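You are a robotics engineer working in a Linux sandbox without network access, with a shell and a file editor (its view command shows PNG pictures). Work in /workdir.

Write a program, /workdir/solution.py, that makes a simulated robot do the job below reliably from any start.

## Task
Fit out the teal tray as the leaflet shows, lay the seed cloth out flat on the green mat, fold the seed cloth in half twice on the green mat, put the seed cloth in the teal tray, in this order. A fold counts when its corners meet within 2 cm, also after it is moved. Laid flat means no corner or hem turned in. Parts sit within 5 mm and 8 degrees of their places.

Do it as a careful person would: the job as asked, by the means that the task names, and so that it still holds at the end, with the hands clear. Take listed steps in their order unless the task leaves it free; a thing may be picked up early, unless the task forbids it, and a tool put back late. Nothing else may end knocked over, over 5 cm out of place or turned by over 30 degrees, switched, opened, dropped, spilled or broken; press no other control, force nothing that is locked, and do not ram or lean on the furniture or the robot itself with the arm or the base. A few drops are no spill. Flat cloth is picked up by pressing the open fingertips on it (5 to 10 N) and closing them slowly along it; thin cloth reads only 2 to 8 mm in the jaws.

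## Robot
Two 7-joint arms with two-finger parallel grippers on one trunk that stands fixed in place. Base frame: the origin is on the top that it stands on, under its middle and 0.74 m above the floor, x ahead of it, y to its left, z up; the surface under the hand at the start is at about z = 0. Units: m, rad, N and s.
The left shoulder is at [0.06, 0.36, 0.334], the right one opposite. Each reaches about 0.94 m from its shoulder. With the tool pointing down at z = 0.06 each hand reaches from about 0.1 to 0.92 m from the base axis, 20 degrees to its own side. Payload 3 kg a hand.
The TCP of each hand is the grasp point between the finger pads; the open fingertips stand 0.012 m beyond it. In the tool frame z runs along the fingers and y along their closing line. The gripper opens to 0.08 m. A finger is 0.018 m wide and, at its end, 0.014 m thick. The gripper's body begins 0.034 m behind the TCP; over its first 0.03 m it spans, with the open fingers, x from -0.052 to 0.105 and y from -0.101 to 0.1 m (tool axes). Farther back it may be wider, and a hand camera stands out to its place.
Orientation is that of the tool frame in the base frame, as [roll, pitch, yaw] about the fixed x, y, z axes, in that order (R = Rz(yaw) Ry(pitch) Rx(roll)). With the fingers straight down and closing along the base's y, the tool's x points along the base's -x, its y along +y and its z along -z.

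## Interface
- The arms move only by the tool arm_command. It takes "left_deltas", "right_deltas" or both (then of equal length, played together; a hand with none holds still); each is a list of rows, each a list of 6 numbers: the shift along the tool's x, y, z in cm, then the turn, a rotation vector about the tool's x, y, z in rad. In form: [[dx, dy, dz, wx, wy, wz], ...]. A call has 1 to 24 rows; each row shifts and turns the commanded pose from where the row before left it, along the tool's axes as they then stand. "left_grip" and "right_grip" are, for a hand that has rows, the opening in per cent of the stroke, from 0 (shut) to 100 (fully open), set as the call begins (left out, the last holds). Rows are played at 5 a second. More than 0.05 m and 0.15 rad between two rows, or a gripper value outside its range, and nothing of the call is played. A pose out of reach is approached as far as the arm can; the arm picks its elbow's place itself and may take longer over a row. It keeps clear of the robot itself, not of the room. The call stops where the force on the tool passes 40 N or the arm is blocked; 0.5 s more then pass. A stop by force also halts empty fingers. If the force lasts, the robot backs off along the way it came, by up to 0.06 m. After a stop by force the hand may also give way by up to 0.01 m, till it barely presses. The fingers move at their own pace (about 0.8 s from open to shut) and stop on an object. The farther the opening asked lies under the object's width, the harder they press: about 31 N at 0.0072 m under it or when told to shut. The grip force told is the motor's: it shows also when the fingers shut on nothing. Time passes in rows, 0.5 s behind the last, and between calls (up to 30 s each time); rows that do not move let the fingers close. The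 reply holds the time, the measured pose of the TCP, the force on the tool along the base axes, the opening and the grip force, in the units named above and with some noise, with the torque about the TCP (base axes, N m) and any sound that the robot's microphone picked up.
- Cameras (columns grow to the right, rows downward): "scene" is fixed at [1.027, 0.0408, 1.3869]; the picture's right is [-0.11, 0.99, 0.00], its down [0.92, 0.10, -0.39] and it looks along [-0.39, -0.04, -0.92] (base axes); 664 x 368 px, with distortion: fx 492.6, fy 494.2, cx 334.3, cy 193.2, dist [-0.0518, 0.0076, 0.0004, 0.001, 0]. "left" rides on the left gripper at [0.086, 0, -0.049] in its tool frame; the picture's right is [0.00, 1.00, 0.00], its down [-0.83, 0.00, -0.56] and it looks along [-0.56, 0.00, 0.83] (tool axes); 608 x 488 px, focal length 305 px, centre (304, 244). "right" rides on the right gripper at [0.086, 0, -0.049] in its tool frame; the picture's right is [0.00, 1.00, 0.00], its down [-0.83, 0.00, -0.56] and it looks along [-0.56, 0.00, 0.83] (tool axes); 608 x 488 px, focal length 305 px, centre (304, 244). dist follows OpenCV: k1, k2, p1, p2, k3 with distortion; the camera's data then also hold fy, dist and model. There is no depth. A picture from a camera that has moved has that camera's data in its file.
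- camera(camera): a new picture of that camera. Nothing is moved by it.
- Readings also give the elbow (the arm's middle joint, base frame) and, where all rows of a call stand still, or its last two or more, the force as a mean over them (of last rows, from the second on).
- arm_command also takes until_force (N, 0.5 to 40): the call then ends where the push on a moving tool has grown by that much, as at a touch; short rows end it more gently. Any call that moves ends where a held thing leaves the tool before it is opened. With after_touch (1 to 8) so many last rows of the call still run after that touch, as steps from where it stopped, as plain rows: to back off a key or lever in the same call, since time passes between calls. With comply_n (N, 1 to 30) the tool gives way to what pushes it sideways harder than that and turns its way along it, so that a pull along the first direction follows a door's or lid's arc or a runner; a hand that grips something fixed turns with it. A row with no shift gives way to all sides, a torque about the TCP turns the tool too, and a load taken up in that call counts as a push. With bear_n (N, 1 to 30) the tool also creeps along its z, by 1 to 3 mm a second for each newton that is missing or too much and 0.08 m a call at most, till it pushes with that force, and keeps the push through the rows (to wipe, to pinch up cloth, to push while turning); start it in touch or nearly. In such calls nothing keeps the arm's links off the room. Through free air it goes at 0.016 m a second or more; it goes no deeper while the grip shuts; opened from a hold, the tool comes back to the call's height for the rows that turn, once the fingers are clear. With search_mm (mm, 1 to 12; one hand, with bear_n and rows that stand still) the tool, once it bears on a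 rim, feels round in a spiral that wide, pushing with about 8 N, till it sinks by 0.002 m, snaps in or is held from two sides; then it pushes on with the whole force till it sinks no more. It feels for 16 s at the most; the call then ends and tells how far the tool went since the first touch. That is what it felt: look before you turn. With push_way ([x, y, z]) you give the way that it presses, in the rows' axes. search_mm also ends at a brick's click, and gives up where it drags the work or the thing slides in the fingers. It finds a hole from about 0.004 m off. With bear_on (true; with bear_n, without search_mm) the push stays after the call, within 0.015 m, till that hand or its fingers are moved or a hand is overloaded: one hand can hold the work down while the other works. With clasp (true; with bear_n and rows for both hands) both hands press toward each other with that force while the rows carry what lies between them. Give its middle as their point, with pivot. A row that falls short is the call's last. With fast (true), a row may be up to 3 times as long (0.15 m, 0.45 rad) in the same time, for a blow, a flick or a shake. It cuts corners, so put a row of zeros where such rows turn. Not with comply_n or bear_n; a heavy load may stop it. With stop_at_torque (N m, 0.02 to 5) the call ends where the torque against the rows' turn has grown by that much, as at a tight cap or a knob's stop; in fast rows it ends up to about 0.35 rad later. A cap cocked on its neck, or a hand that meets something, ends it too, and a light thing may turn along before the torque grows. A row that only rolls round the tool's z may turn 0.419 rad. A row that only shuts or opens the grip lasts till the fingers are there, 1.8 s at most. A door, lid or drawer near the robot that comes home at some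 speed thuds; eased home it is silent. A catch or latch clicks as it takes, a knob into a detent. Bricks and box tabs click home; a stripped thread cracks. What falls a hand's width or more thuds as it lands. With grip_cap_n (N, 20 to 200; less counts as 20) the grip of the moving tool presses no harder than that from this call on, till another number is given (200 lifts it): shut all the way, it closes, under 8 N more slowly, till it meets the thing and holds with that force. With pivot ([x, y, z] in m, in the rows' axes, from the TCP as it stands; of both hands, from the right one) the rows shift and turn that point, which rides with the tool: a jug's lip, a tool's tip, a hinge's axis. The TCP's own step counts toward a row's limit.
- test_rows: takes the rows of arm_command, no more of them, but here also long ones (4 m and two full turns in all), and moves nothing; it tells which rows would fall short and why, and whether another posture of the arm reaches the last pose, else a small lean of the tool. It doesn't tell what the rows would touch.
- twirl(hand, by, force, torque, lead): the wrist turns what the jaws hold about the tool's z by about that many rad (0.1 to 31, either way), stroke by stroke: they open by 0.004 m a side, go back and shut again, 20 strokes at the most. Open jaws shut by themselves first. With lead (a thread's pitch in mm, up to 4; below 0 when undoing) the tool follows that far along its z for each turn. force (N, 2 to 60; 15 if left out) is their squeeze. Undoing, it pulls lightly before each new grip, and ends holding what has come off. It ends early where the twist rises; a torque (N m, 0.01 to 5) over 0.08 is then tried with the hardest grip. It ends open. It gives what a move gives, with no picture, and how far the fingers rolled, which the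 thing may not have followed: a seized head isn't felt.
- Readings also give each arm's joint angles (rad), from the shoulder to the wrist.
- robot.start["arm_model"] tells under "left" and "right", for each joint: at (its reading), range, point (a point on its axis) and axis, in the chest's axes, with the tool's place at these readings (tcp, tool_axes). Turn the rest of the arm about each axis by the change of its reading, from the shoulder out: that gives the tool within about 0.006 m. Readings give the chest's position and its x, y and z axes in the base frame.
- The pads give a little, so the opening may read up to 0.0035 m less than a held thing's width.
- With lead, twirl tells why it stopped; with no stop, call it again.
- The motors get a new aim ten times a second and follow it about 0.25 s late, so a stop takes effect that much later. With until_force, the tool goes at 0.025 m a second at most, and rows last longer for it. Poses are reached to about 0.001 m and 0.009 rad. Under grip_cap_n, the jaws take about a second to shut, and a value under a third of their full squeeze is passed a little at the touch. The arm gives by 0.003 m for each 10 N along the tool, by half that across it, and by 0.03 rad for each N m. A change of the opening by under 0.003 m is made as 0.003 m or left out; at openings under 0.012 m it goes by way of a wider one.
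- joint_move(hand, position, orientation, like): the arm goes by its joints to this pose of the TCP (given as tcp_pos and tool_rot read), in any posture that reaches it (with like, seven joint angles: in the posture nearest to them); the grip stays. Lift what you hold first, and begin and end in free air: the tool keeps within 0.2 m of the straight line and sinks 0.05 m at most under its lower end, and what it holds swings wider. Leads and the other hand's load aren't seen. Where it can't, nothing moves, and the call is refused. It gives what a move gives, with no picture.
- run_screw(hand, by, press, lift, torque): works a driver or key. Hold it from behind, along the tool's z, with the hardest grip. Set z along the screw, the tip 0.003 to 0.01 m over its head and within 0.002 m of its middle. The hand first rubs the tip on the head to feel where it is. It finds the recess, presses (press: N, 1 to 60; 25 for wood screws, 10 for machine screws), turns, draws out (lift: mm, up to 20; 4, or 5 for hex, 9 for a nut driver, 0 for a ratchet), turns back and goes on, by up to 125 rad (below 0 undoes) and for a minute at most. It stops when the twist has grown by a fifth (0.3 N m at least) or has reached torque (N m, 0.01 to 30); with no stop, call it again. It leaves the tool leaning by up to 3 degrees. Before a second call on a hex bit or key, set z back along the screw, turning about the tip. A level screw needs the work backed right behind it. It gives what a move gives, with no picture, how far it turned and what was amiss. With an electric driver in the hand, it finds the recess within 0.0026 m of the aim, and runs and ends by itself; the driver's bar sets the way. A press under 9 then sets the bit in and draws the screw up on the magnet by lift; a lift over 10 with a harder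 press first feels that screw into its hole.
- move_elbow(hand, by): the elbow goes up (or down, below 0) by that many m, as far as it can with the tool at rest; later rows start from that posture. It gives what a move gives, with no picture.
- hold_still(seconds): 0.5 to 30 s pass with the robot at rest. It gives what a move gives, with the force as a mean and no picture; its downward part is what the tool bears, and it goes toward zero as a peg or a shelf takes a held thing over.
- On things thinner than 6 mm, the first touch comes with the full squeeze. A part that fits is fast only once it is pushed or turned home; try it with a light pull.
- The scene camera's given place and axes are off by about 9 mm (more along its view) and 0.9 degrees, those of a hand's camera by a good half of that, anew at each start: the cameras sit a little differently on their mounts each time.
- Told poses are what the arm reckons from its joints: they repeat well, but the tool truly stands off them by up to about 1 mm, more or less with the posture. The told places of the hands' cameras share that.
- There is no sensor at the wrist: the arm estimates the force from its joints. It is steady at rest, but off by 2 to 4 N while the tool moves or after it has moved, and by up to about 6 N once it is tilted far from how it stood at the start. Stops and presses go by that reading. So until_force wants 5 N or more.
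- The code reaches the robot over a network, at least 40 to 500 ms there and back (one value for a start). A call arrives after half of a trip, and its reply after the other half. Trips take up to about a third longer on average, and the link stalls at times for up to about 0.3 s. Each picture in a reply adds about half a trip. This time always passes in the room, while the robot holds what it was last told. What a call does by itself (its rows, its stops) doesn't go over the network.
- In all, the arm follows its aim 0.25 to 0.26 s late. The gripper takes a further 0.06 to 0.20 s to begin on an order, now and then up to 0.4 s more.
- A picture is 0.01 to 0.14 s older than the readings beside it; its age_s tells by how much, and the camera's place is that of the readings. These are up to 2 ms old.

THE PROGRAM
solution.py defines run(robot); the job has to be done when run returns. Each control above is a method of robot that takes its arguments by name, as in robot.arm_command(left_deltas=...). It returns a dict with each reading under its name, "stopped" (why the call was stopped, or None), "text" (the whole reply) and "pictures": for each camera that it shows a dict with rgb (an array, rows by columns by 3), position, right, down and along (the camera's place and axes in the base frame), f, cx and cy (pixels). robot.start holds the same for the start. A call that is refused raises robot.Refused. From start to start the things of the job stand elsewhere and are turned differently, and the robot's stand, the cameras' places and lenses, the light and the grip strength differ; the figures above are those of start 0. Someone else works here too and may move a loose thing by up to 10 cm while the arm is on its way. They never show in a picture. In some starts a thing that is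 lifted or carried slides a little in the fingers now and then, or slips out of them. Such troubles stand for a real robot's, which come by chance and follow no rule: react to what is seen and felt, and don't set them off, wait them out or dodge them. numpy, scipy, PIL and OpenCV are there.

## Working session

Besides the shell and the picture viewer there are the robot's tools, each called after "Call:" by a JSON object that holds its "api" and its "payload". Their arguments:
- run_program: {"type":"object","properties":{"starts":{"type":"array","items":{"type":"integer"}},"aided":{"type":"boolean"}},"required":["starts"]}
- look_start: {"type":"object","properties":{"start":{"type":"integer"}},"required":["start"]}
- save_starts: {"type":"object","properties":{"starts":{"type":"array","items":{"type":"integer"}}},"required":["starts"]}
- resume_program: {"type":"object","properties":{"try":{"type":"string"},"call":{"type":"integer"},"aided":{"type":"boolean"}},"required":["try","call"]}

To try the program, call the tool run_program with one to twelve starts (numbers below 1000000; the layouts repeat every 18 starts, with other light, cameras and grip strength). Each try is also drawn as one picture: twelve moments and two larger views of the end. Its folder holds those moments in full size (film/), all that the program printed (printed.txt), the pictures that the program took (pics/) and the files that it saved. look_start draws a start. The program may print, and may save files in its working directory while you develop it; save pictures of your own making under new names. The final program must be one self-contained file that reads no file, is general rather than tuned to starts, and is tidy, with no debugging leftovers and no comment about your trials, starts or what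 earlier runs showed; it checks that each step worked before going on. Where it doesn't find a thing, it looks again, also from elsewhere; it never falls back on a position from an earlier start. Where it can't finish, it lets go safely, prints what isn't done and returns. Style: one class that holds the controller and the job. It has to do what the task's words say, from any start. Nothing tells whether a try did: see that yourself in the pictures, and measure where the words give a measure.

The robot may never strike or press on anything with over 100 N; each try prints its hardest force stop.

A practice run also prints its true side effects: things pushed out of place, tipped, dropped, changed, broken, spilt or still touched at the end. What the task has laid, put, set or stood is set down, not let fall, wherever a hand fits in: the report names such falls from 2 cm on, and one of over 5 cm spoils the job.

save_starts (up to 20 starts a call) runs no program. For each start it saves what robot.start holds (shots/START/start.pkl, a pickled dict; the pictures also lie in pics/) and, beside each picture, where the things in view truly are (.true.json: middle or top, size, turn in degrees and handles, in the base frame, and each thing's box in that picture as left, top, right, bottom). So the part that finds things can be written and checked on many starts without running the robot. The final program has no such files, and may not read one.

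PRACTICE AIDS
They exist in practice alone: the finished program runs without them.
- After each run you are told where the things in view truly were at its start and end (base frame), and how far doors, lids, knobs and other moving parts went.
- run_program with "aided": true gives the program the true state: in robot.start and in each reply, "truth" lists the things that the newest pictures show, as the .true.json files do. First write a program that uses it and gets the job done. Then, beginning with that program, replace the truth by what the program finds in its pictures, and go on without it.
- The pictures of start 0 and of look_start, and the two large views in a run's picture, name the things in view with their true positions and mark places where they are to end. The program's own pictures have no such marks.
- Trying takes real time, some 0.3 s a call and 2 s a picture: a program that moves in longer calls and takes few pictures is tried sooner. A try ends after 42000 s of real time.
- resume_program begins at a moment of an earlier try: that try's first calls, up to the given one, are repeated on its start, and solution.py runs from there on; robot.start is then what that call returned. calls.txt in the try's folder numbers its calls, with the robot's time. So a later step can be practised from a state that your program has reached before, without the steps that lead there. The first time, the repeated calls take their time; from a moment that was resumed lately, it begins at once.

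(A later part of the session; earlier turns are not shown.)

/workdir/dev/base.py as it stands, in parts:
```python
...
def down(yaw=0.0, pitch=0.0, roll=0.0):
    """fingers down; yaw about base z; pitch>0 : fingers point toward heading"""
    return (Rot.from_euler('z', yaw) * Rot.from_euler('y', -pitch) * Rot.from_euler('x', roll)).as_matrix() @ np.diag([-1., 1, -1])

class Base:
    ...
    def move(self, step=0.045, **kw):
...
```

Call:
{"api": "run_program", "payload": {"starts": [0], "aided": true}}

```text
start 0: the program ran to its end; ended at 16 s after 18 calls; force stops 0; side effects: none; picture: runs/003_start0/film.png
truly, at the start (base frame, m): teal tray middle [0.513, 0.325, 0.016], turned 94.0 degrees; bamboo lath middle [0.463, -0.451, 0.012], turned 130.0 degrees; bamboo lath middle [0.539, -0.345, 0.022], turned 89.0 degrees; bamboo lath middle [0.54, -0.291, 0.022], turned 89.0 degrees; bamboo lath middle [0.484, -0.207, 0.01], turned -92.0 degrees; seed cloth middle [0.461, -0.041, 0.025], its own corners [[0.562, -0.03, 0.008], [0.491, -0.025, 0.001], [0.372, -0.034, 0.001], [0.482, -0.079, 0.03]], 14% lying open; green mat top [0.51, 0.005, 0.0], turned 90.0 degrees; teal tray top [0.519, 0.325, 0.016], turned 94.0 degrees; parts board middle [0.51, -0.318, 0.014], turned 89.0 degrees; leaflet middle [0.202, 0.034, 0.133], turned 77.0 degrees
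truly, at the end (base frame, m): teal tray middle [0.513, 0.325, 0.016], turned 94.0 degrees; bamboo lath middle [0.463, -0.451, 0.012], turned 130.0 degrees; bamboo lath middle [0.539, -0.345, 0.022], turned 89.0 degrees; bamboo lath middle [0.54, -0.291, 0.022], turned 89.0 degrees; bamboo lath middle [0.484, -0.207, 0.01], turned -92.0 degrees; seed cloth middle [0.461, -0.041, 0.025], its own corners [[0.562, -0.03, 0.008], [0.491, -0.025, 0.001], [0.372, -0.034, 0.001], [0.482, -0.079, 0.03]], 14% lying open; green mat top [0.51, 0.005, 0.0], turned 90.0 degrees; teal tray top [0.519, 0.325, 0.016], turned 94.0 degrees; leaflet middle [0.202, 0.034, 0.133], turned 77.0 degrees; parts board middle [0.51, -0.318, 0.014], turned 89.0 degrees
0
right_joint angles: [-0.103, -0.098, 0.264, 2.744, 0.059, 0.492, 0.108]
right_elbow: [0.1099, -0.3439, 0.6559]
left joints allow a turn about the tool's z of: [3.84, -1.92]
right joints allow a turn about the tool's z of: [1.92, -3.84]
chest position: [-0.0001, 0.0, 0.3341]
chest axes: [[1.0, 0.0001, 0.0], [-0.0001, 1.0, 0.0], [0.0, 0.0, 1.0]] dict_keys(['stopped', 'text', 'time', 'left_tcp_pos', 'left_tool_rot', 'left_force', 'left_torque', 'left_gripper_width', 'left_grasp_force', 'left_joint angles', 'left_elbow', 'right_tcp_pos', 'right_tool_rot', 'right_force', 'right_torque', 'right_gripper_width', 'right_grasp_force', 'right_joint angles', 'right_elbow', "left joints allow a turn about the tool's z of", "right joints allow a turn about the tool's z of", 'chest position', 'chest axes', 'truth', 'pictures']) dict_keys([]) 1.7017173767089844
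dict_keys(['stopped', 'text', 'taken', 'truth', 'pictures']) taken
time: 14.9
left_tcp_pos: [0.4203, 0.0003, 0.1995]
left_tool_rot: [-3.136, -0.008, 0.141]
left_force: [0.6, 1.1, 1.3]
left_torque: [-0.04, 0.03, -0.06]
left_gripper_width: 0.0799
left_grasp_force: 0.0
left_joint angles: [0.492, 0.082, 0.293, 2.349, -0.052, 0.714, -2.176]
left_elbow: [0.1411, 0.2901, 0.643]
right_tcp_pos: [0.4998, -0.2895, 0.2502]
right_tool_rot: [3.142, 0.003, 3.142]
right_force: [-2.4, 0.9, -0.7]
right_torque: [-0.16, -0.2, 0.15]
right_gripper_width: 0.0799
right_grasp_force: 0.0
right_joint angles: [-0.077, -0.199, 0.236, 2.519, 0.063, 0.813, 0.112]
right_elbow: [0.078, -0.3419, 0.6601]
left joints allow a turn about the tool's z of: [1.396, -4.189]
chest position: [-0.0001, 0.0, 0.3341]
chest axes: [[1.0, 0.0, 0.0], [0.0, 1.0, 0.0], [0.0, 0.0, 1.0]]
time: 16.2
left_tcp_pos: [0.3801, -0.0006, 0.2004]
left_tool_rot: [3.14, 0.402, 0.14]
left_force: [1.1, 0.1, -0.6]
left_torque: [-0.04, 0.17, -0.02]
left_gripper_width: 0.0799
left_grasp_force: 0.0
left_joint angles: [0.433, 0.134, 0.318, 2.248, 0.311, 1.045, -2.443]
left_elbow: [0.1581, 0.2859, 0.637]
right_tcp_pos: [0.4998, -0.2895, 0.2502]
right_tool_rot: [3.142, 0.003, 3.142]
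right_force: [-2.5, 0.9, -0.7]
right_torque: [-0.15, -0.2, 0.15]
right_gripper_width: 0.0799
right_grasp_force: 0.0
right_joint angles: [-0.077, -0.199, 0.236, 2.519, 0.063, 0.813, 0.112]
right_elbow: [0.078, -0.3419, 0.6601]
left joints allow a turn about the tool's z of: [1.222, -4.538]
chest position: [-0.0001, 0.0, 0.3341]
chest axes: [[1.0, 0.0, 0.0], [0.0, 1.0, 0.0], [0.0, 0.0, 1.0]] 38.00135517120361
```

```bash
cd /workdir; ls -R runs/003_start0; cat runs/003_start0/calls.txt | cut -c1-200; head -20 runs/003_start0/printed.txt; cat > dev/mont.py <<'EOF'
import sys,cv2,numpy as np
out=sys.argv[1]; cols=int(sys.argv[2]); sc=float(sys.argv[3])
ims=[]
for f in sys.argv[4:]:
    i=cv2.imread(f)
    i=cv2.resize(i,None,fx=sc,fy=sc,interpolation=cv2.INTER_CUBIC if sc>1 else cv2.INTER_AREA)
    cv2.putText(i,'/'.join(f.split('/')[-3:]).replace('/pics','').replace('.png',''),(3,14),0,0.5,(0,0,255),1)
    ims.append(i)
H=max(i.shape[0] for i in ims);W=max(i.shape[1] for i in ims)
rows=(len(ims)+cols-1)//cols
M=np.zeros((rows*H,cols*W,3),np.uint8)
for k,i in enumerate(ims): M[k//cols*H:k//cols*H+i.shape[0],k%cols*W:k%cols*W+i.shape[1]]=i
cv2.imwrite(out,M)
EOF
python3 dev/mont.py v/a.png 3 1 $(ls runs/003_start0/pics/*.png | grep -v 000_ | grep -v scene)
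```

```text
runs/003_start0:
calls.txt
film
film.png
pics
printed.txt
solution.py

runs/003_start0/film:
00_0s.png
01_0s.png
02_3s.png
03_3s.png
04_3s.png
05_9s.png
06_9s.png
07_15s.png
08_15s.png
09_15s.png
10_16s.png
11_16s.png

runs/003_start0/pics:
000_left.json
000_left.png
000_right.json
000_right.png
000_scene.json
000_scene.png
002_left.json
002_left.png
003_right.json
003_right.png
005_left.json
005_left.png
006_right.json
006_right.png
007_scene.json
007_scene.png
009_left.json
009_left.png
011_left.json
011_left.png
012_right.json
012_right.png
018_left.json
018_left.png
020_left.json
020_left.png
1 1.6 s arm_command
2 1.6 s camera
3 1.7 s camera
4 2.9 s arm_command
5 3.0 s camera
6 3.1 s camera
7 3.2 s camera
8 4.8 s arm_command
9 4.9 s camera
10 6.9 s arm_command
11 7.0 s camera
12 7.0 s camera
13 9.2 s arm_command
14 12.2 s arm_command
15 14.9 s arm_command
16 15.0 s camera
17 16.2 s arm_command
18 16.3 s camera
time: 1.6
left_tcp_pos: [0.4493, 0.3299, 0.1496]
left_tool_rot: [-3.14, 0.002, -3.141]
left_force: [-0.4, -1.0, 1.1]
left_torque: [0.17, -0.06, -0.02]
left_gripper_width: 0.0799
left_grasp_force: 0.0
left_joint angles: [0.12, -0.103, -0.045, 2.756, -0.005, 0.487, 0.079]
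left_elbow: [0.109, 0.358, 0.6568]
right_tcp_pos: [0.4499, -0.3006, 0.1498]
right_tool_rot: [3.14, 0.0, 3.141]
right_force: [-0.6, -0.1, -0.1]
right_torque: [0.1, 0.03, 0.08]
right_gripper_width: 0.0799
right_grasp_force: 0.0
right_joint angles: [-0.103, -0.098, 0.264, 2.744, 0.059, 0.492, 0.108]
right_elbow: [0.1099, -0.3439, 0.6559]
left joints allow a turn about the tool's z of: [3.84, -1.92]
right joints allow a turn about the tool's z of: [1.92, -3.84]
chest position: [-0.0001, 0.0, 0.3341]
```

View /workdir/v/a.png

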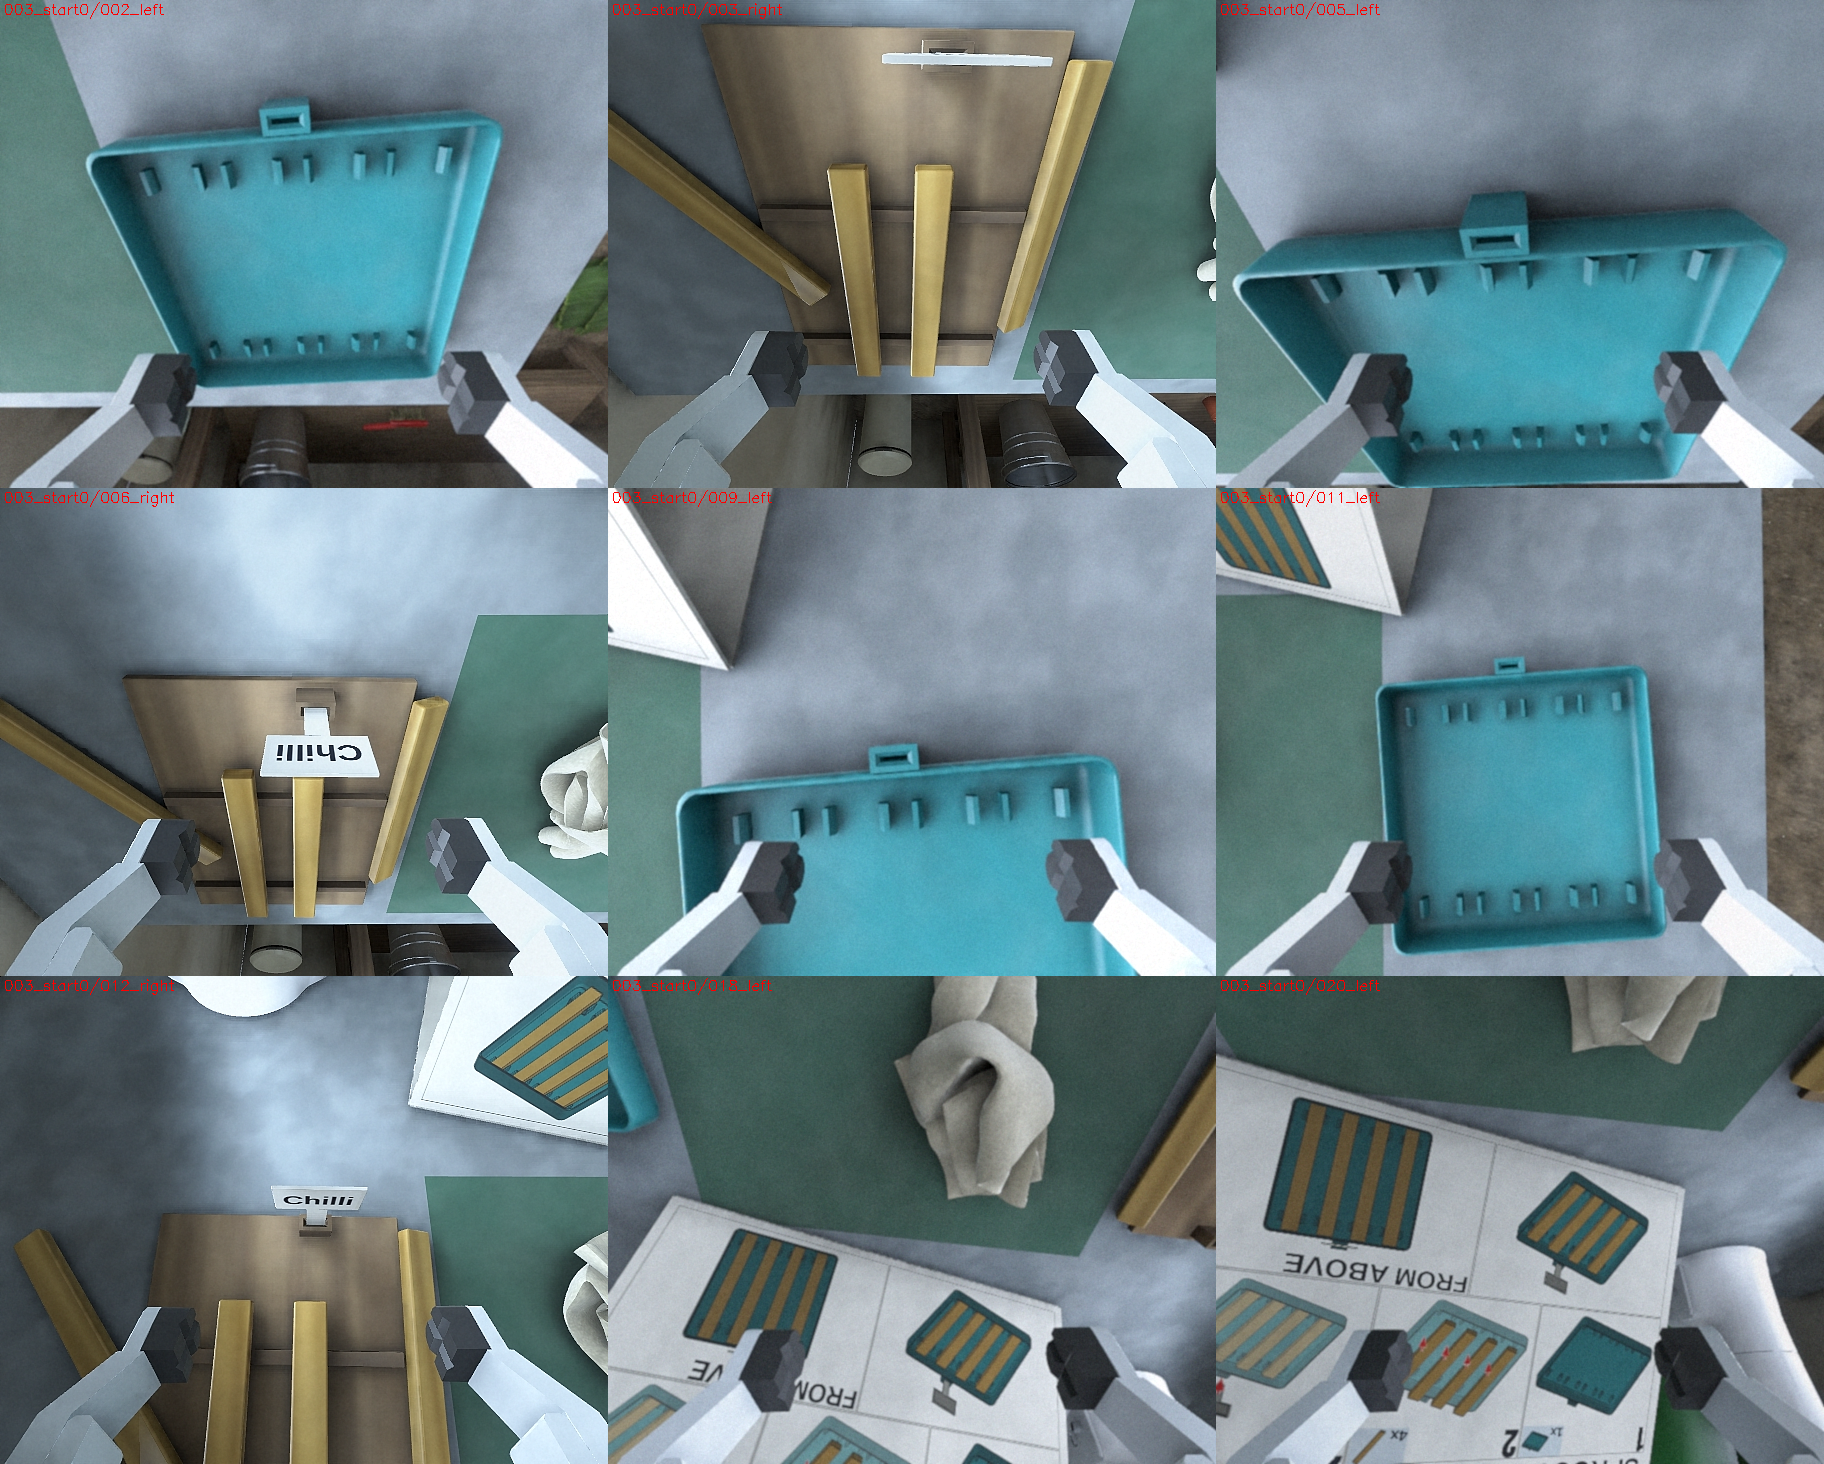

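```bash
cd /workdir; cat >> dev/base.py <<'EOF'
    def cloth(self, c='scene'):
        s = self.r.camera(camera=c)
        for t in s['truth'] if isinstance(s['truth'], list) else s['truth']['things']:
            if t['name'] == 'seed cloth':
                print(c, 'cloth', {k: v for k, v in t.items() if k not in ('box', 'name', 'corners')})
                return np.array(t['own_corners'])
    def show(self, h):
        s = self.s
        print('  ', s['time'], h, s[h + '_tcp_pos'], 'F', s[h + '_force'], 'w', s[h + '_gripper_width'], s[h + '_grasp_force'], s['stopped'], 'rt %.1f' % (time.time() - T0))
    def still(self, h, n, grip=None, **kw):
        a = {}
        for k in ([h] if isinstance(h, str) else h):
            a[k + '_deltas'] = [[0.] * 6] * n
            if grip is not None: a[k + '_grip'] = grip
        self.s = self.r.arm_command(**a, **kw)
        return self.s
import time
T0 = time.time()
EOF
cat > dev/e2.py <<'EOF'
def run(robot):
    b = Base(robot)
    c = b.cloth()
    p = c[0] + [-0.02, 0, 0]
    b.move(left=([0.5,0.36,0.3],down(0)), right=([p[0],p[1],0.08],down(0)), right_grip=60); b.show('right')
    b.cloth('right')
    b.move(right=([p[0],p[1],0.02],down(0))); b.show('right')
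    b.move(right=([p[0],p[1],0.0],down(0)), step=0.004, until_force=6); b.show('right')
    b.cloth('right')
    b.still('right', 8, 0, bear_n=6); b.show('right')
    print(b.s['text'])
    b.cloth('right')
    b.move(right=([p[0],p[1],0.15],down(0)), step=0.02); b.show('right')
    b.cloth('right')
    b.move(right=([0.52,-0.03,0.5],down(0)), step=0.02); b.show('right')
    b.cloth('right');b.cloth()
    b.move(left=([0.52,0.28,0.25],down(-np.pi/2,0.7))); b.show('left')
    b.cloth('left')
    b.still('right', 10); b.show('right')
    b.cloth('left')
    for y in (0.8,1.6):
        b.move(right=([0.52,-0.03,0.5],down(y))); b.show('right')
        b.cloth('left')
EOF
cat dev/base.py dev/e2.py > solution.py
```

```text
(no output)
```

Call:
{"api": "run_program", "payload": {"starts": [0], "aided": true}}

```text
start 0: the program ran to its end; ended at 26 s after 21 calls; force stops 0; side effects: seed cloth is still touched; picture: runs/004_start0/film.png
truly, at the start (base frame, m): teal tray middle [0.513, 0.325, 0.016], turned 94.0 degrees; bamboo lath middle [0.463, -0.451, 0.012], turned 130.0 degrees; bamboo lath middle [0.539, -0.345, 0.022], turned 89.0 degrees; bamboo lath middle [0.54, -0.291, 0.022], turned 89.0 degrees; bamboo lath middle [0.484, -0.207, 0.01], turned -92.0 degrees; seed cloth middle [0.461, -0.041, 0.025], its own corners [[0.562, -0.03, 0.008], [0.491, -0.025, 0.001], [0.372, -0.034, 0.001], [0.482, -0.079, 0.03]], 14% lying open; green mat top [0.51, 0.005, 0.0], turned 90.0 degrees; teal tray top [0.519, 0.325, 0.016], turned 94.0 degrees; parts board middle [0.51, -0.318, 0.014], turned 89.0 degrees; leaflet middle [0.202, 0.034, 0.133], turned 77.0 degrees
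truly, at the end (base frame, m): teal tray middle [0.513, 0.325, 0.016], turned 94.0 degrees; bamboo lath middle [0.463, -0.451, 0.012], turned 130.0 degrees; bamboo lath middle [0.539, -0.345, 0.022], turned 89.0 degrees; bamboo lath middle [0.54, -0.291, 0.022], turned 89.0 degrees; bamboo lath middle [0.484, -0.207, 0.01], turned -92.0 degrees; white seed label middle [0.371, -0.285, 0.049], turned 89.0 degrees; seed cloth middle [0.517, -0.052, 0.301], its own corners [[0.513, -0.017, 0.512], [0.525, -0.014, 0.242], [0.511, -0.02, 0.102], [0.479, 0.016, 0.238]], 9% lying open; green mat top [0.51, 0.005, 0.0], turned 90.0 degrees; teal tray top [0.519, 0.325, 0.016], turned 94.0 degrees; leaflet middle [0.202, 0.034, 0.133], turned 77.0 degrees
 -3.14]
right_force: [-0.6, 2.2, 6.2]
right_mean force: [-0.75, 1.85, 6.28]
right_torque: [-0.05, 0.11, -0.01]
right_gripper_width: 0.0104
right_grasp_force: 30.5
right_joint angles: [0.291, 0.689, 0.283, 2.03, -0.4, 0.471, 0.871]
right_elbow: [0.3041, -0.2621, 0.5281]
right joints allow a turn about the tool's z of: [2.094, -4.887]
chest position: [-0.0001, 0.0, 0.3341]
chest axes: [[1.0, 0.0, 0.0001], [0.0, 1.0, 0.0], [-0.0001, 0.0, 1.0]]
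right cloth {'centre': [0.464, -0.041, 0.024], 'top_z': 0.075, 'own_corners': [[0.565, -0.022, 0.022], [0.493, -0.026, 0.001], [0.373, -0.034, 0.001], [0.485, -0.08, 0.026]], 'lies_open': 0.14}
   10.8 right [0.5412, -0.031, 0.1474] F [-0.8, 0.0, -1.1] w 0.0102 30.9 None rt 47.3
right cloth {'centre': [0.473, -0.052, 0.04], 'top_z': 0.163, 'own_corners': [[0.561, -0.025, 0.158], [0.505, -0.02, 0.001], [0.383, -0.025, 0.001], [0.503, -0.074, 0.001]], 'lies_open': 0.13}
   15.0 right [0.5207, -0.0304, 0.5002] F [0.0, 1.0, 0.3] w 0.0102 30.8 None rt 73.6
right cloth {'centre': [0.499, -0.034, 0.304], 'top_z': 0.513, 'own_corners': [[0.539, -0.024, 0.511], [0.535, -0.033, 0.244], [0.521, -0.017, 0.105], [0.542, 0.037, 0.241]], 'lies_open': 0.1}
scene cloth {'centre': [0.5, -0.035, 0.304], 'top_z': 0.513, 'own_corners': [[0.539, -0.024, 0.511], [0.534, -0.022, 0.244], [0.512, -0.011, 0.105], [0.555, -0.027, 0.237]], 'lies_open': 0.09}
   19.2 left [0.5188, 0.2814, 0.2494] F [-0.2, 1.0, 1.8] w 0.0799 0.1 None rt 96.4
left cloth {'centre': [0.5, -0.034, 0.304], 'top_z': 0.513, 'own_corners': [[0.539, -0.024, 0.511], [0.537, -0.021, 0.244], [0.519, -0.015, 0.104], [0.545, 0.027, 0.239]], 'lies_open': 0.1}
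   21.8 right [0.5205, -0.0303, 0.5006] F [-0.3, 0.7, 0.2] w 0.0102 30.9 None rt 110.6
left cloth {'centre': [0.5, -0.034, 0.304], 'top_z': 0.513, 'own_corners': [[0.539, -0.024, 0.511], [0.537, -0.021, 0.244], [0.519, -0.015, 0.104], [0.545, 0.027, 0.239]], 'lies_open': 0.1}
   23.7 right [0.5204, -0.0299, 0.4998] F [-0.2, -0.8, -1.2] w 0.0104 31.1 None rt 121.1
left cloth {'centre': [0.506, -0.042, 0.302], 'top_z': 0.512, 'own_corners': [[0.528, -0.016, 0.512], [0.531, -0.011, 0.244], [0.516, -0.011, 0.103], [0.505, 0.038, 0.24]], 'lies_open': 0.09}
   25.6 right [0.5202, -0.0298, 0.4994] F [-0.4, -0.9, 0.7] w 0.0104 30.5 None rt 132.8
left cloth {'centre': [0.517, -0.052, 0.301], 'top_z': 0.512, 'own_corners': [[0.513, -0.017, 0.512], [0.525, -0.014, 0.242], [0.51, -0.021, 0.102], [0.478, 0.016, 0.238]], 'lies_open': 0.09}
```

```bash
cd /workdir; head -12 runs/004_start0/printed.txt; python3 dev/mont.py v/a.png 3 1 $(ls runs/004_start0/pics/*.png | grep -v 000_ | tail -n +3)
```

```text
scene cloth {'centre': [0.461, -0.041, 0.025], 'top_z': 0.076, 'own_corners': [[0.562, -0.03, 0.008], [0.491, -0.025, 0.001], [0.372, -0.034, 0.001], [0.482, -0.079, 0.03]], 'lies_open': 0.14}
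   2.8 right [0.5418, -0.0298, 0.0803] F [0.4, -2.0, 0.5] w 0.048 0.0 None rt 4.3
right cloth {'centre': [0.461, -0.041, 0.025], 'top_z': 0.076, 'own_corners': [[0.562, -0.03, 0.008], [0.491, -0.025, 0.001], [0.372, -0.034, 0.001], [0.482, -0.079, 0.03]], 'lies_open': 0.14}
   3.9 right [0.5422, -0.0303, 0.02] F [-0.5, -1.7, 2.0] w 0.048 0.0 None rt 7.2
stopped stopped in row 4 (right hand): the force on the tool changed by as much as was asked; the commanded pose now lies on the row's line, as far along as the tool got
   5.2 right [0.5414, -0.0297, 0.0144] F [-0.9, -0.9, 0.6] w 0.048 0.1 stopped in row 4 (right hand): the force on the tool changed by as much as was asked; the commanded pose now lies on the row's line, as far along as the tool got rt 13.2
right cloth {'centre': [0.462, -0.04, 0.024], 'top_z': 0.073, 'own_corners': [[0.563, -0.04, 0.01], [0.491, -0.025, 0.001], [0.372, -0.035, 0.001], [0.485, -0.077, 0.026]], 'lies_open': 0.15}
   8.7 right [0.5423, -0.029, 0.0142] F [-0.6, 2.2, 6.2] w 0.0104 30.5 None rt 33.9
time: 8.7
left_tcp_pos: [0.5003, 0.3591, 0.3007]
left_tool_rot: [-3.141, 0.0, -3.141]
left_force: [-1.3, -0.2, -0.5]
```

View /workdir/v/a.png

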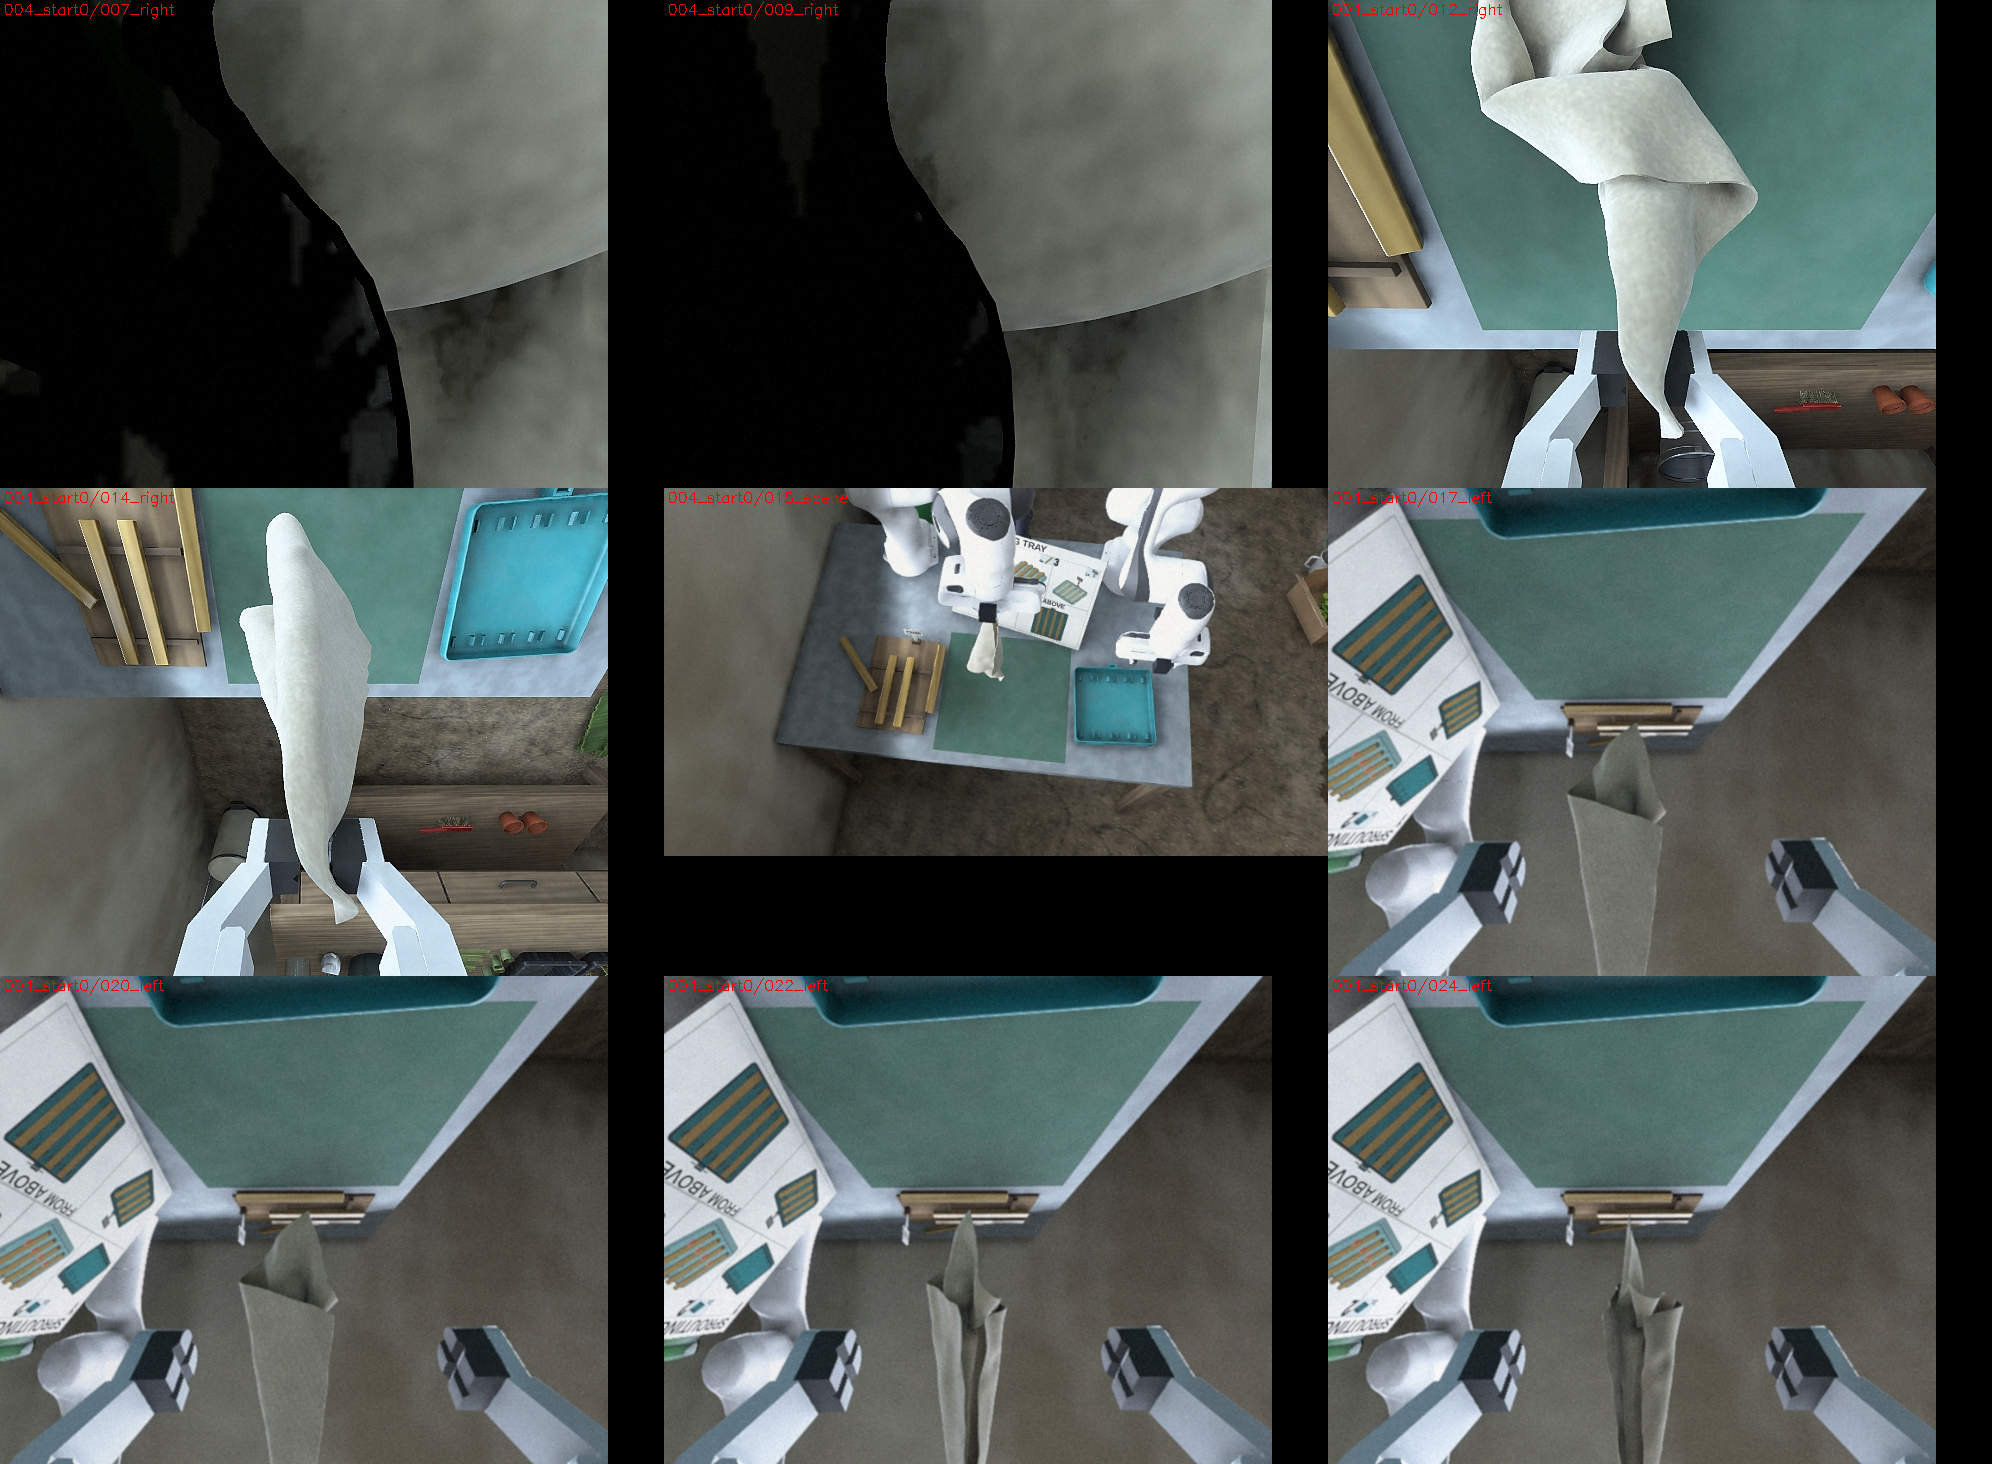

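```bash
cd /workdir; cat > dev/e3.py <<'EOF'
def run(robot):
    b = Base(robot)
    tr = robot.start['truth']; tr = tr if isinstance(tr, list) else tr['things']
    c = np.array([t for t in tr if t['name']=='seed cloth'][0]['own_corners'])
    my = [t for t in tr if t['name']=='green mat'][0]['top'][1]
    p = c[0] + [-0.018, 0, 0]
    b.move(left=([0.45,0.36,0.3],down(0)), right=([p[0],p[1],0.12],down(3.1)), right_grip=60); b.show('right')
    b.move(right=([p[0],p[1],0.02],None)); b.show('right')
    b.move(right=([p[0],p[1],0.012],None)); b.show('right')
    b.still('right', 5, 0); b.show('right')
    b.move(right=([0.42,my+0.12,0.46],down(1.57))); b.show('right')
    b.move(right=([0.37,my+0.15,0.42],None)); b.show('right')
    b.move(right=([0.50,my,0.17],None)); b.show('right')
    b.move(right=([0.67,my-0.16,0.02],None)); b.show('right')
    b.still('right', 3, 60); b.show('right')
    b.move(right=([0.67,my-0.16,0.1],None)); b.show('right')
    b.move(right=([0.55,my-0.35,0.3],None), left=([0.5,my,0.3],down(0,-0.3))); b.show('right')
    b.cloth('left')
EOF
cat dev/base.py dev/e3.py > solution.py
```

```text
(no output)
```

Call:
{"api": "run_program", "payload": {"starts": [0,2,3,5], "aided": true}}

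```text
start 0: the program ran to its end; ended at 27 s after 12 calls; force stops 0; side effects: none; picture: runs/005_start0/film.png
truly, at the start (base frame, m): teal tray middle [0.513, 0.325, 0.016], turned 94.0 degrees; bamboo lath middle [0.463, -0.451, 0.012], turned 130.0 degrees; bamboo lath middle [0.539, -0.345, 0.022], turned 89.0 degrees; bamboo lath middle [0.54, -0.291, 0.022], turned 89.0 degrees; bamboo lath middle [0.484, -0.207, 0.01], turned -92.0 degrees; seed cloth middle [0.461, -0.041, 0.025], its own corners [[0.562, -0.03, 0.008], [0.491, -0.025, 0.001], [0.372, -0.034, 0.001], [0.482, -0.079, 0.03]], 14% lying open; green mat top [0.51, 0.005, 0.0], turned 90.0 degrees; teal tray top [0.519, 0.325, 0.016], turned 94.0 degrees; parts board middle [0.51, -0.318, 0.014], turned 89.0 degrees; leaflet middle [0.202, 0.034, 0.133], turned 77.0 degrees
truly, at the end (base frame, m): teal tray middle [0.513, 0.325, 0.016], turned 94.0 degrees; bamboo lath middle [0.463, -0.451, 0.012], turned 130.0 degrees; bamboo lath middle [0.539, -0.345, 0.022], turned 89.0 degrees; bamboo lath middle [0.54, -0.291, 0.022], turned 89.0 degrees; bamboo lath middle [0.484, -0.207, 0.01], turned -92.0 degrees; white seed label middle [0.371, -0.285, 0.049], turned 89.0 degrees; seed cloth middle [0.546, -0.01, 0.009], its own corners [[0.71, -0.166, 0.011], [0.568, -0.031, 0.001], [0.353, 0.087, 0.004], [0.556, -0.001, 0.001]], 38% lying open; green mat top [0.51, 0.005, 0.0], turned 90.0 degrees; teal tray top [0.519, 0.325, 0.016], turned 94.0 degrees; parts board middle [0.51, -0.318, 0.014], turned 89.0 degrees; leaflet middle [0.202, 0.034, 0.133], turned 77.0 degrees
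   5.2 right [0.5437, -0.0298, 0.1189] F [-0.9, -0.3, -0.4] w 0.048 0.1 None rt 11.2
   6.3 right [0.5448, -0.0303, 0.0211] F [-0.3, -0.6, -0.1] w 0.048 0.1 None rt 15.8
   7.1 right [0.5442, -0.0307, 0.0138] F [-0.1, -1.6, 5.2] w 0.0479 0.1 None rt 21.4
   13.5 right [0.5442, -0.0297, 0.0138] F [-0.6, -0.6, 5.1] w 0.0031 11.3 None rt 66.5
   16.4 right [0.4197, 0.1249, 0.4582] F [0.7, -2.4, 1.6] w 0.002 7.9 None rt 91.7
   17.3 right [0.3697, 0.1553, 0.4196] F [0.1, -0.4, 0.9] w 0.002 8.5 None rt 99.4
   19.6 right [0.4997, 0.0055, 0.1687] F [0.7, 1.3, 1.4] w 0.002 8.4 None rt 118.4
   21.6 right [0.6704, -0.1545, 0.0214] F [-1.9, 0.9, -0.3] w 0.002 8.4 None rt 135.3
   23.2 right [0.6702, -0.1552, 0.0216] F [-0.5, -0.5, -0.5] w 0.0477 0.0 None rt 146.4
   24.1 right [0.6692, -0.1551, 0.1] F [-0.5, 0.8, -0.4] w 0.0477 0.1 None rt 152.9
   27.1 right [0.549, -0.345, 0.299] F [0.2, 0.9, 0.4] w 0.0477 0.0 None rt 157.7
left cloth {'centre': [0.546, -0.01, 0.009], 'top_z': 0.035, 'own_corners': [[0.71, -0.166, 0.011], [0.568, -0.031, 0.001], [0.353, 0.087, 0.004], [0.556, -0.001, 0.001]], 'lies_open': 0.38}

start 2: the program ran to its end; ended at 26 s after 12 calls; force stops 0; side effects: none; picture: runs/005_start2/film.png
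truly, at the start (base frame, m): teal tray middle [0.536, 0.38, 0.016], turned 88.0 degrees; bamboo lath middle [0.459, -0.391, 0.006], turned -82.0 degrees; bamboo lath middle [0.56, -0.287, 0.022], turned 90.0 degrees; bamboo lath middle [0.56, -0.233, 0.022], turned 90.0 degrees; bamboo lath middle [0.537, -0.169, 0.022], turned -90.0 degrees; white seed label middle [0.391, -0.23, 0.049], turned 90.0 degrees; seed cloth middle [0.506, 0.066, 0.024], its own corners [[0.611, 0.073, 0.005], [0.519, 0.092, 0.001], [0.425, 0.088, 0.001], [0.503, 0.024, 0.001]], 16% lying open; green mat top [0.51, 0.055, 0.0], turned 90.0 degrees; teal tray top [0.542, 0.38, 0.016], turned 88.0 degrees; parts board middle [0.53, -0.26, 0.014], turned 90.0 degrees
truly, at the end (base frame, m): teal tray middle [0.536, 0.38, 0.016], turned 88.0 degrees; bamboo lath middle [0.459, -0.391, 0.006], turned -82.0 degrees; bamboo lath middle [0.56, -0.287, 0.022], turned 90.0 degrees; bamboo lath middle [0.56, -0.233, 0.022], turned 90.0 degrees; bamboo lath middle [0.537, -0.169, 0.022], turned -90.0 degrees; white seed label middle [0.391, -0.23, 0.049], turned 90.0 degrees; seed cloth middle [0.55, 0.031, 0.012], its own corners [[0.675, -0.125, 0.004], [0.524, 0.054, 0.01], [0.399, 0.099, 0.001], [0.523, 0.097, 0.03]], 39% lying open; green mat top [0.51, 0.055, 0.0], turned 90.0 degrees; teal tray top [0.542, 0.38, 0.016], turned 88.0 degrees; parts board middle [0.53, -0.26, 0.014], turned 90.0 degrees; leaflet middle [0.208, 0.024, 0.133], turned 82.0 degrees
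   5.3 right [0.5932, 0.0735, 0.1209] F [-1.3, 0.5, -0.7] w 0.0479 0.1 None rt 10.4
   7.0 right [0.5932, 0.0726, 0.0201] F [-1.8, 0.1, 1.0] w 0.0479 0.1 None rt 16.9
   8.0 right [0.5938, 0.0734, 0.0154] F [-1.8, -1.6, 8.9] w 0.0479 0.1 None rt 23.7
   10.4 right [0.5951, 0.0737, 0.018] F [-1.3, -1.0, 12.4] w 0.0059 32.7 None rt 41.0
   13.5 right [0.4194, 0.1752, 0.4536] F [-1.3, -0.2, -1.5] w 0.0028 33.3 None rt 69.0
   14.6 right [0.4083, 0.1821, 0.4465] F [-0.8, -0.9, -0.2] w 0.0028 32.8 None rt 77.2
   17.0 right [0.4995, 0.0546, 0.1691] F [-2.0, 0.7, -0.9] w 0.0028 32.8 None rt 95.0
   19.3 right [0.6712, -0.1058, 0.022] F [-2.5, 1.1, 5.9] w 0.0028 33.2 None rt 112.7
   22.0 right [0.672, -0.1067, 0.0226] F [-1.7, 0.5, -0.7] w 0.0482 0.1 None rt 129.5
   23.3 right [0.6668, -0.1038, 0.0978] F [0.1, 0.0, -0.5] w 0.0482 0.0 None rt 132.1
   25.7 right [0.5506, -0.2954, 0.2994] F [-1.7, 1.4, -0.2] w 0.0482 0.1 None rt 137.0
left cloth {'centre': [0.55, 0.031, 0.012], 'top_z': 0.056, 'own_corners': [[0.675, -0.125, 0.004], [0.524, 0.054, 0.01], [0.399, 0.099, 0.001], [0.523, 0.097, 0.03]], 'lies_open': 0.39}

start 3: the program ran to its end; ended at 24 s after 12 calls; force stops 0; side effects: none; picture: runs/005_start3/film.png
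truly, at the start (base frame, m): teal tray middle [0.552, 0.326, 0.016], turned 78.0 degrees; bamboo lath middle [0.406, -0.376, 0.018], turned 65.0 degrees; bamboo lath middle [0.549, -0.34, 0.022], turned 79.0 degrees; bamboo lath middle [0.559, -0.287, 0.022], turned 79.0 degrees; bamboo lath middle [0.586, -0.208, 0.015], turned -88.0 degrees; white seed label middle [0.393, -0.252, 0.049], turned 79.0 degrees; seed cloth middle [0.453, -0.013, 0.026], its own corners [[0.55, 0.013, 0.021], [0.487, 0.009, 0.001], [0.355, -0.012, 0.001], [0.481, -0.047, 0.016]], 15% lying open; green mat top [0.51, 0.005, 0.0], turned 90.0 degrees; teal tray top [0.559, 0.324, 0.016], turned 78.0 degrees; parts board middle [0.524, -0.308, 0.014], turned 79.0 degrees
truly, at the end (base frame, m): teal tray middle [0.552, 0.326, 0.016], turned 78.0 degrees; bamboo lath middle [0.406, -0.376, 0.018], turned 65.0 degrees; bamboo lath middle [0.549, -0.34, 0.022], turned 79.0 degrees; bamboo lath middle [0.559, -0.287, 0.022], turned 79.0 degrees; bamboo lath middle [0.586, -0.208, 0.015], turned -88.0 degrees; white seed label middle [0.393, -0.252, 0.049], turned 79.0 degrees; seed cloth middle [0.571, -0.039, 0.009], its own corners [[0.646, -0.174, 0.016], [0.605, -0.081, 0.001], [0.435, 0.073, 0.001], [0.489, 0.064, 0.003]], 38% lying open; green mat top [0.51, 0.005, 0.0], turned 90.0 degrees; teal tray top [0.559, 0.324, 0.016], turned 78.0 degrees; parts board middle [0.524, -0.308, 0.014], turned 79.0 degrees; leaflet middle [0.197, 0.028, 0.133], turned 91.0 degrees
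   5.2 right [0.532, 0.0138, 0.1201] F [-0.8, -0.7, 0.4] w 0.0481 0.1 None rt 10.8
   6.4 right [0.5325, 0.0118, 0.0192] F [-1.4, -1.0, 0.1] w 0.0481 0.1 None rt 15.4
   7.2 right [0.5317, 0.0135, 0.014] F [-0.8, -0.5, 4.0] w 0.0481 0.4 None rt 21.4
   10.4 right [0.5315, 0.014, 0.0142] F [0.2, -1.3, 5.7] w 0.0031 27.3 None rt 45.5
   13.2 right [0.4203, 0.1254, 0.4584] F [0.1, 0.0, -1.2] w 0.0031 28.0 None rt 75.1
   14.2 right [0.3703, 0.1543, 0.4195] F [1.0, -0.4, 0.4] w 0.0031 28.3 None rt 83.8
   16.4 right [0.4993, 0.0045, 0.1696] F [-0.6, 0.0, 0.5] w 0.0031 28.3 None rt 104.4
   18.4 right [0.6689, -0.1557, 0.0201] F [0.1, -0.3, -0.4] w 0.0031 28.2 None rt 123.8
   20.0 right [0.6692, -0.1553, 0.0198] F [0.8, -1.2, -0.8] w 0.0478 0.0 None rt 136.6
   21.0 right [0.6686, -0.1555, 0.1006] F [-0.7, -0.6, -0.2] w 0.0478 0.1 None rt 142.4
   24.0 right [0.55, -0.3449, 0.3001] F [0.2, 0.4, 0.2] w 0.0478 0.0 None rt 149.0
left cloth {'centre': [0.571, -0.039, 0.009], 'top_z': 0.033, 'own_corners': [[0.646, -0.174, 0.016], [0.605, -0.081, 0.001], [0.435, 0.073, 0.001], [0.489, 0.064, 0.003]], 'lies_open': 0.38}

start 5: the program ran to its end; ended at 23 s after 12 calls; force stops 0; side effects: none; picture: runs/005_start5/film.png
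truly, at the start (base frame, m): teal tray middle [0.509, 0.225, 0.016], turned 83.0 degrees; bamboo lath middle [0.424, -0.535, 0.011], turned 61.0 degrees; bamboo lath middle [0.519, -0.441, 0.022], turned 84.0 degrees; bamboo lath middle [0.525, -0.387, 0.022], turned 84.0 degrees; bamboo lath middle [0.422, -0.312, 0.019], turned -98.0 degrees; white seed label middle [0.357, -0.366, 0.049], turned 84.0 degrees; seed cloth middle [0.474, -0.092, 0.021], its own corners [[0.575, -0.084, 0.012], [0.502, -0.07, 0.001], [0.387, -0.08, 0.001], [0.489, -0.13, 0.001]], 17% lying open; green mat top [0.51, -0.095, 0.0], turned 90.0 degrees; teal tray top [0.515, 0.224, 0.016], turned 83.0 degrees; parts board middle [0.492, -0.411, 0.014], turned 84.0 degrees
truly, at the end (base frame, m): teal tray middle [0.509, 0.225, 0.016], turned 83.0 degrees; bamboo lath middle [0.424, -0.535, 0.011], turned 61.0 degrees; bamboo lath middle [0.519, -0.441, 0.022], turned 84.0 degrees; bamboo lath middle [0.525, -0.387, 0.022], turned 84.0 degrees; bamboo lath middle [0.422, -0.312, 0.019], turned -98.0 degrees; white seed label middle [0.357, -0.366, 0.049], turned 84.0 degrees; seed cloth middle [0.542, -0.096, 0.006], its own corners [[0.683, -0.272, 0.022], [0.555, -0.001, 0.003], [0.365, 0.024, 0.001], [0.523, -0.054, 0.001]], 50% lying open; green mat top [0.51, -0.095, 0.0], turned 90.0 degrees; teal tray top [0.515, 0.224, 0.016], turned 83.0 degrees; parts board middle [0.492, -0.411, 0.014], turned 84.0 degrees; leaflet middle [0.183, -0.076, 0.133], turned 94.0 degrees
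   5.2 right [0.5574, -0.0838, 0.1202] F [-0.3, -1.3, 0.7] w 0.048 0.0 None rt 7.3
   6.5 right [0.5568, -0.0842, 0.0198] F [-0.1, 0.0, 1.0] w 0.048 0.0 None rt 12.8
   7.2 right [0.5572, -0.084, 0.0149] F [-1.2, 0.0, 5.9] w 0.048 0.1 None rt 18.7
   9.4 right [0.5579, -0.0833, 0.0147] F [-0.3, -0.9, 6.6] w 0.0024 40.6 None rt 37.5
   12.2 right [0.4186, 0.0252, 0.4573] F [-0.2, 0.4, 0.4] w 0.0024 41.4 None rt 60.9
   13.1 right [0.3711, 0.0548, 0.4201] F [0.6, -1.1, 0.5] w 0.0024 40.8 None rt 69.2
   15.3 right [0.4995, -0.0952, 0.1695] F [-1.2, 0.8, 0.5] w 0.0024 41.2 None rt 87.4
   17.2 right [0.6712, -0.2547, 0.0215] F [-0.2, -0.3, 2.0] w 0.0024 40.4 None rt 104.2
   18.8 right [0.6705, -0.2543, 0.021] F [0.3, -0.5, 1.2] w 0.048 0.1 None rt 112.5
   19.8 right [0.6702, -0.2551, 0.0998] F [-0.7, -1.5, 0.4] w 0.048 0.1 None rt 114.4
   23.3 right [0.5492, -0.4439, 0.2995] F [-2.0, -0.6, -0.2] w 0.048 0.0 None rt 119.1
left cloth {'centre': [0.542, -0.096, 0.006], 'top_z': 0.033, 'own_corners': [[0.683, -0.272, 0.022], [0.555, -0.001, 0.003], [0.365, 0.024, 0.001], [0.523, -0.054, 0.001]], 'lies_open': 0.5}
```

```bash
cd /workdir; ls runs
```

```text
002_start1
003_start0
004_start0
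005_start0
005_start2
005_start3
005_start5
```

```bash
cd /workdir; python3 dev/mont.py v/a.png 2 1.3 $(ls runs/005_*/pics/*.png | grep -v 000_ )
```

```text
(no output)
```

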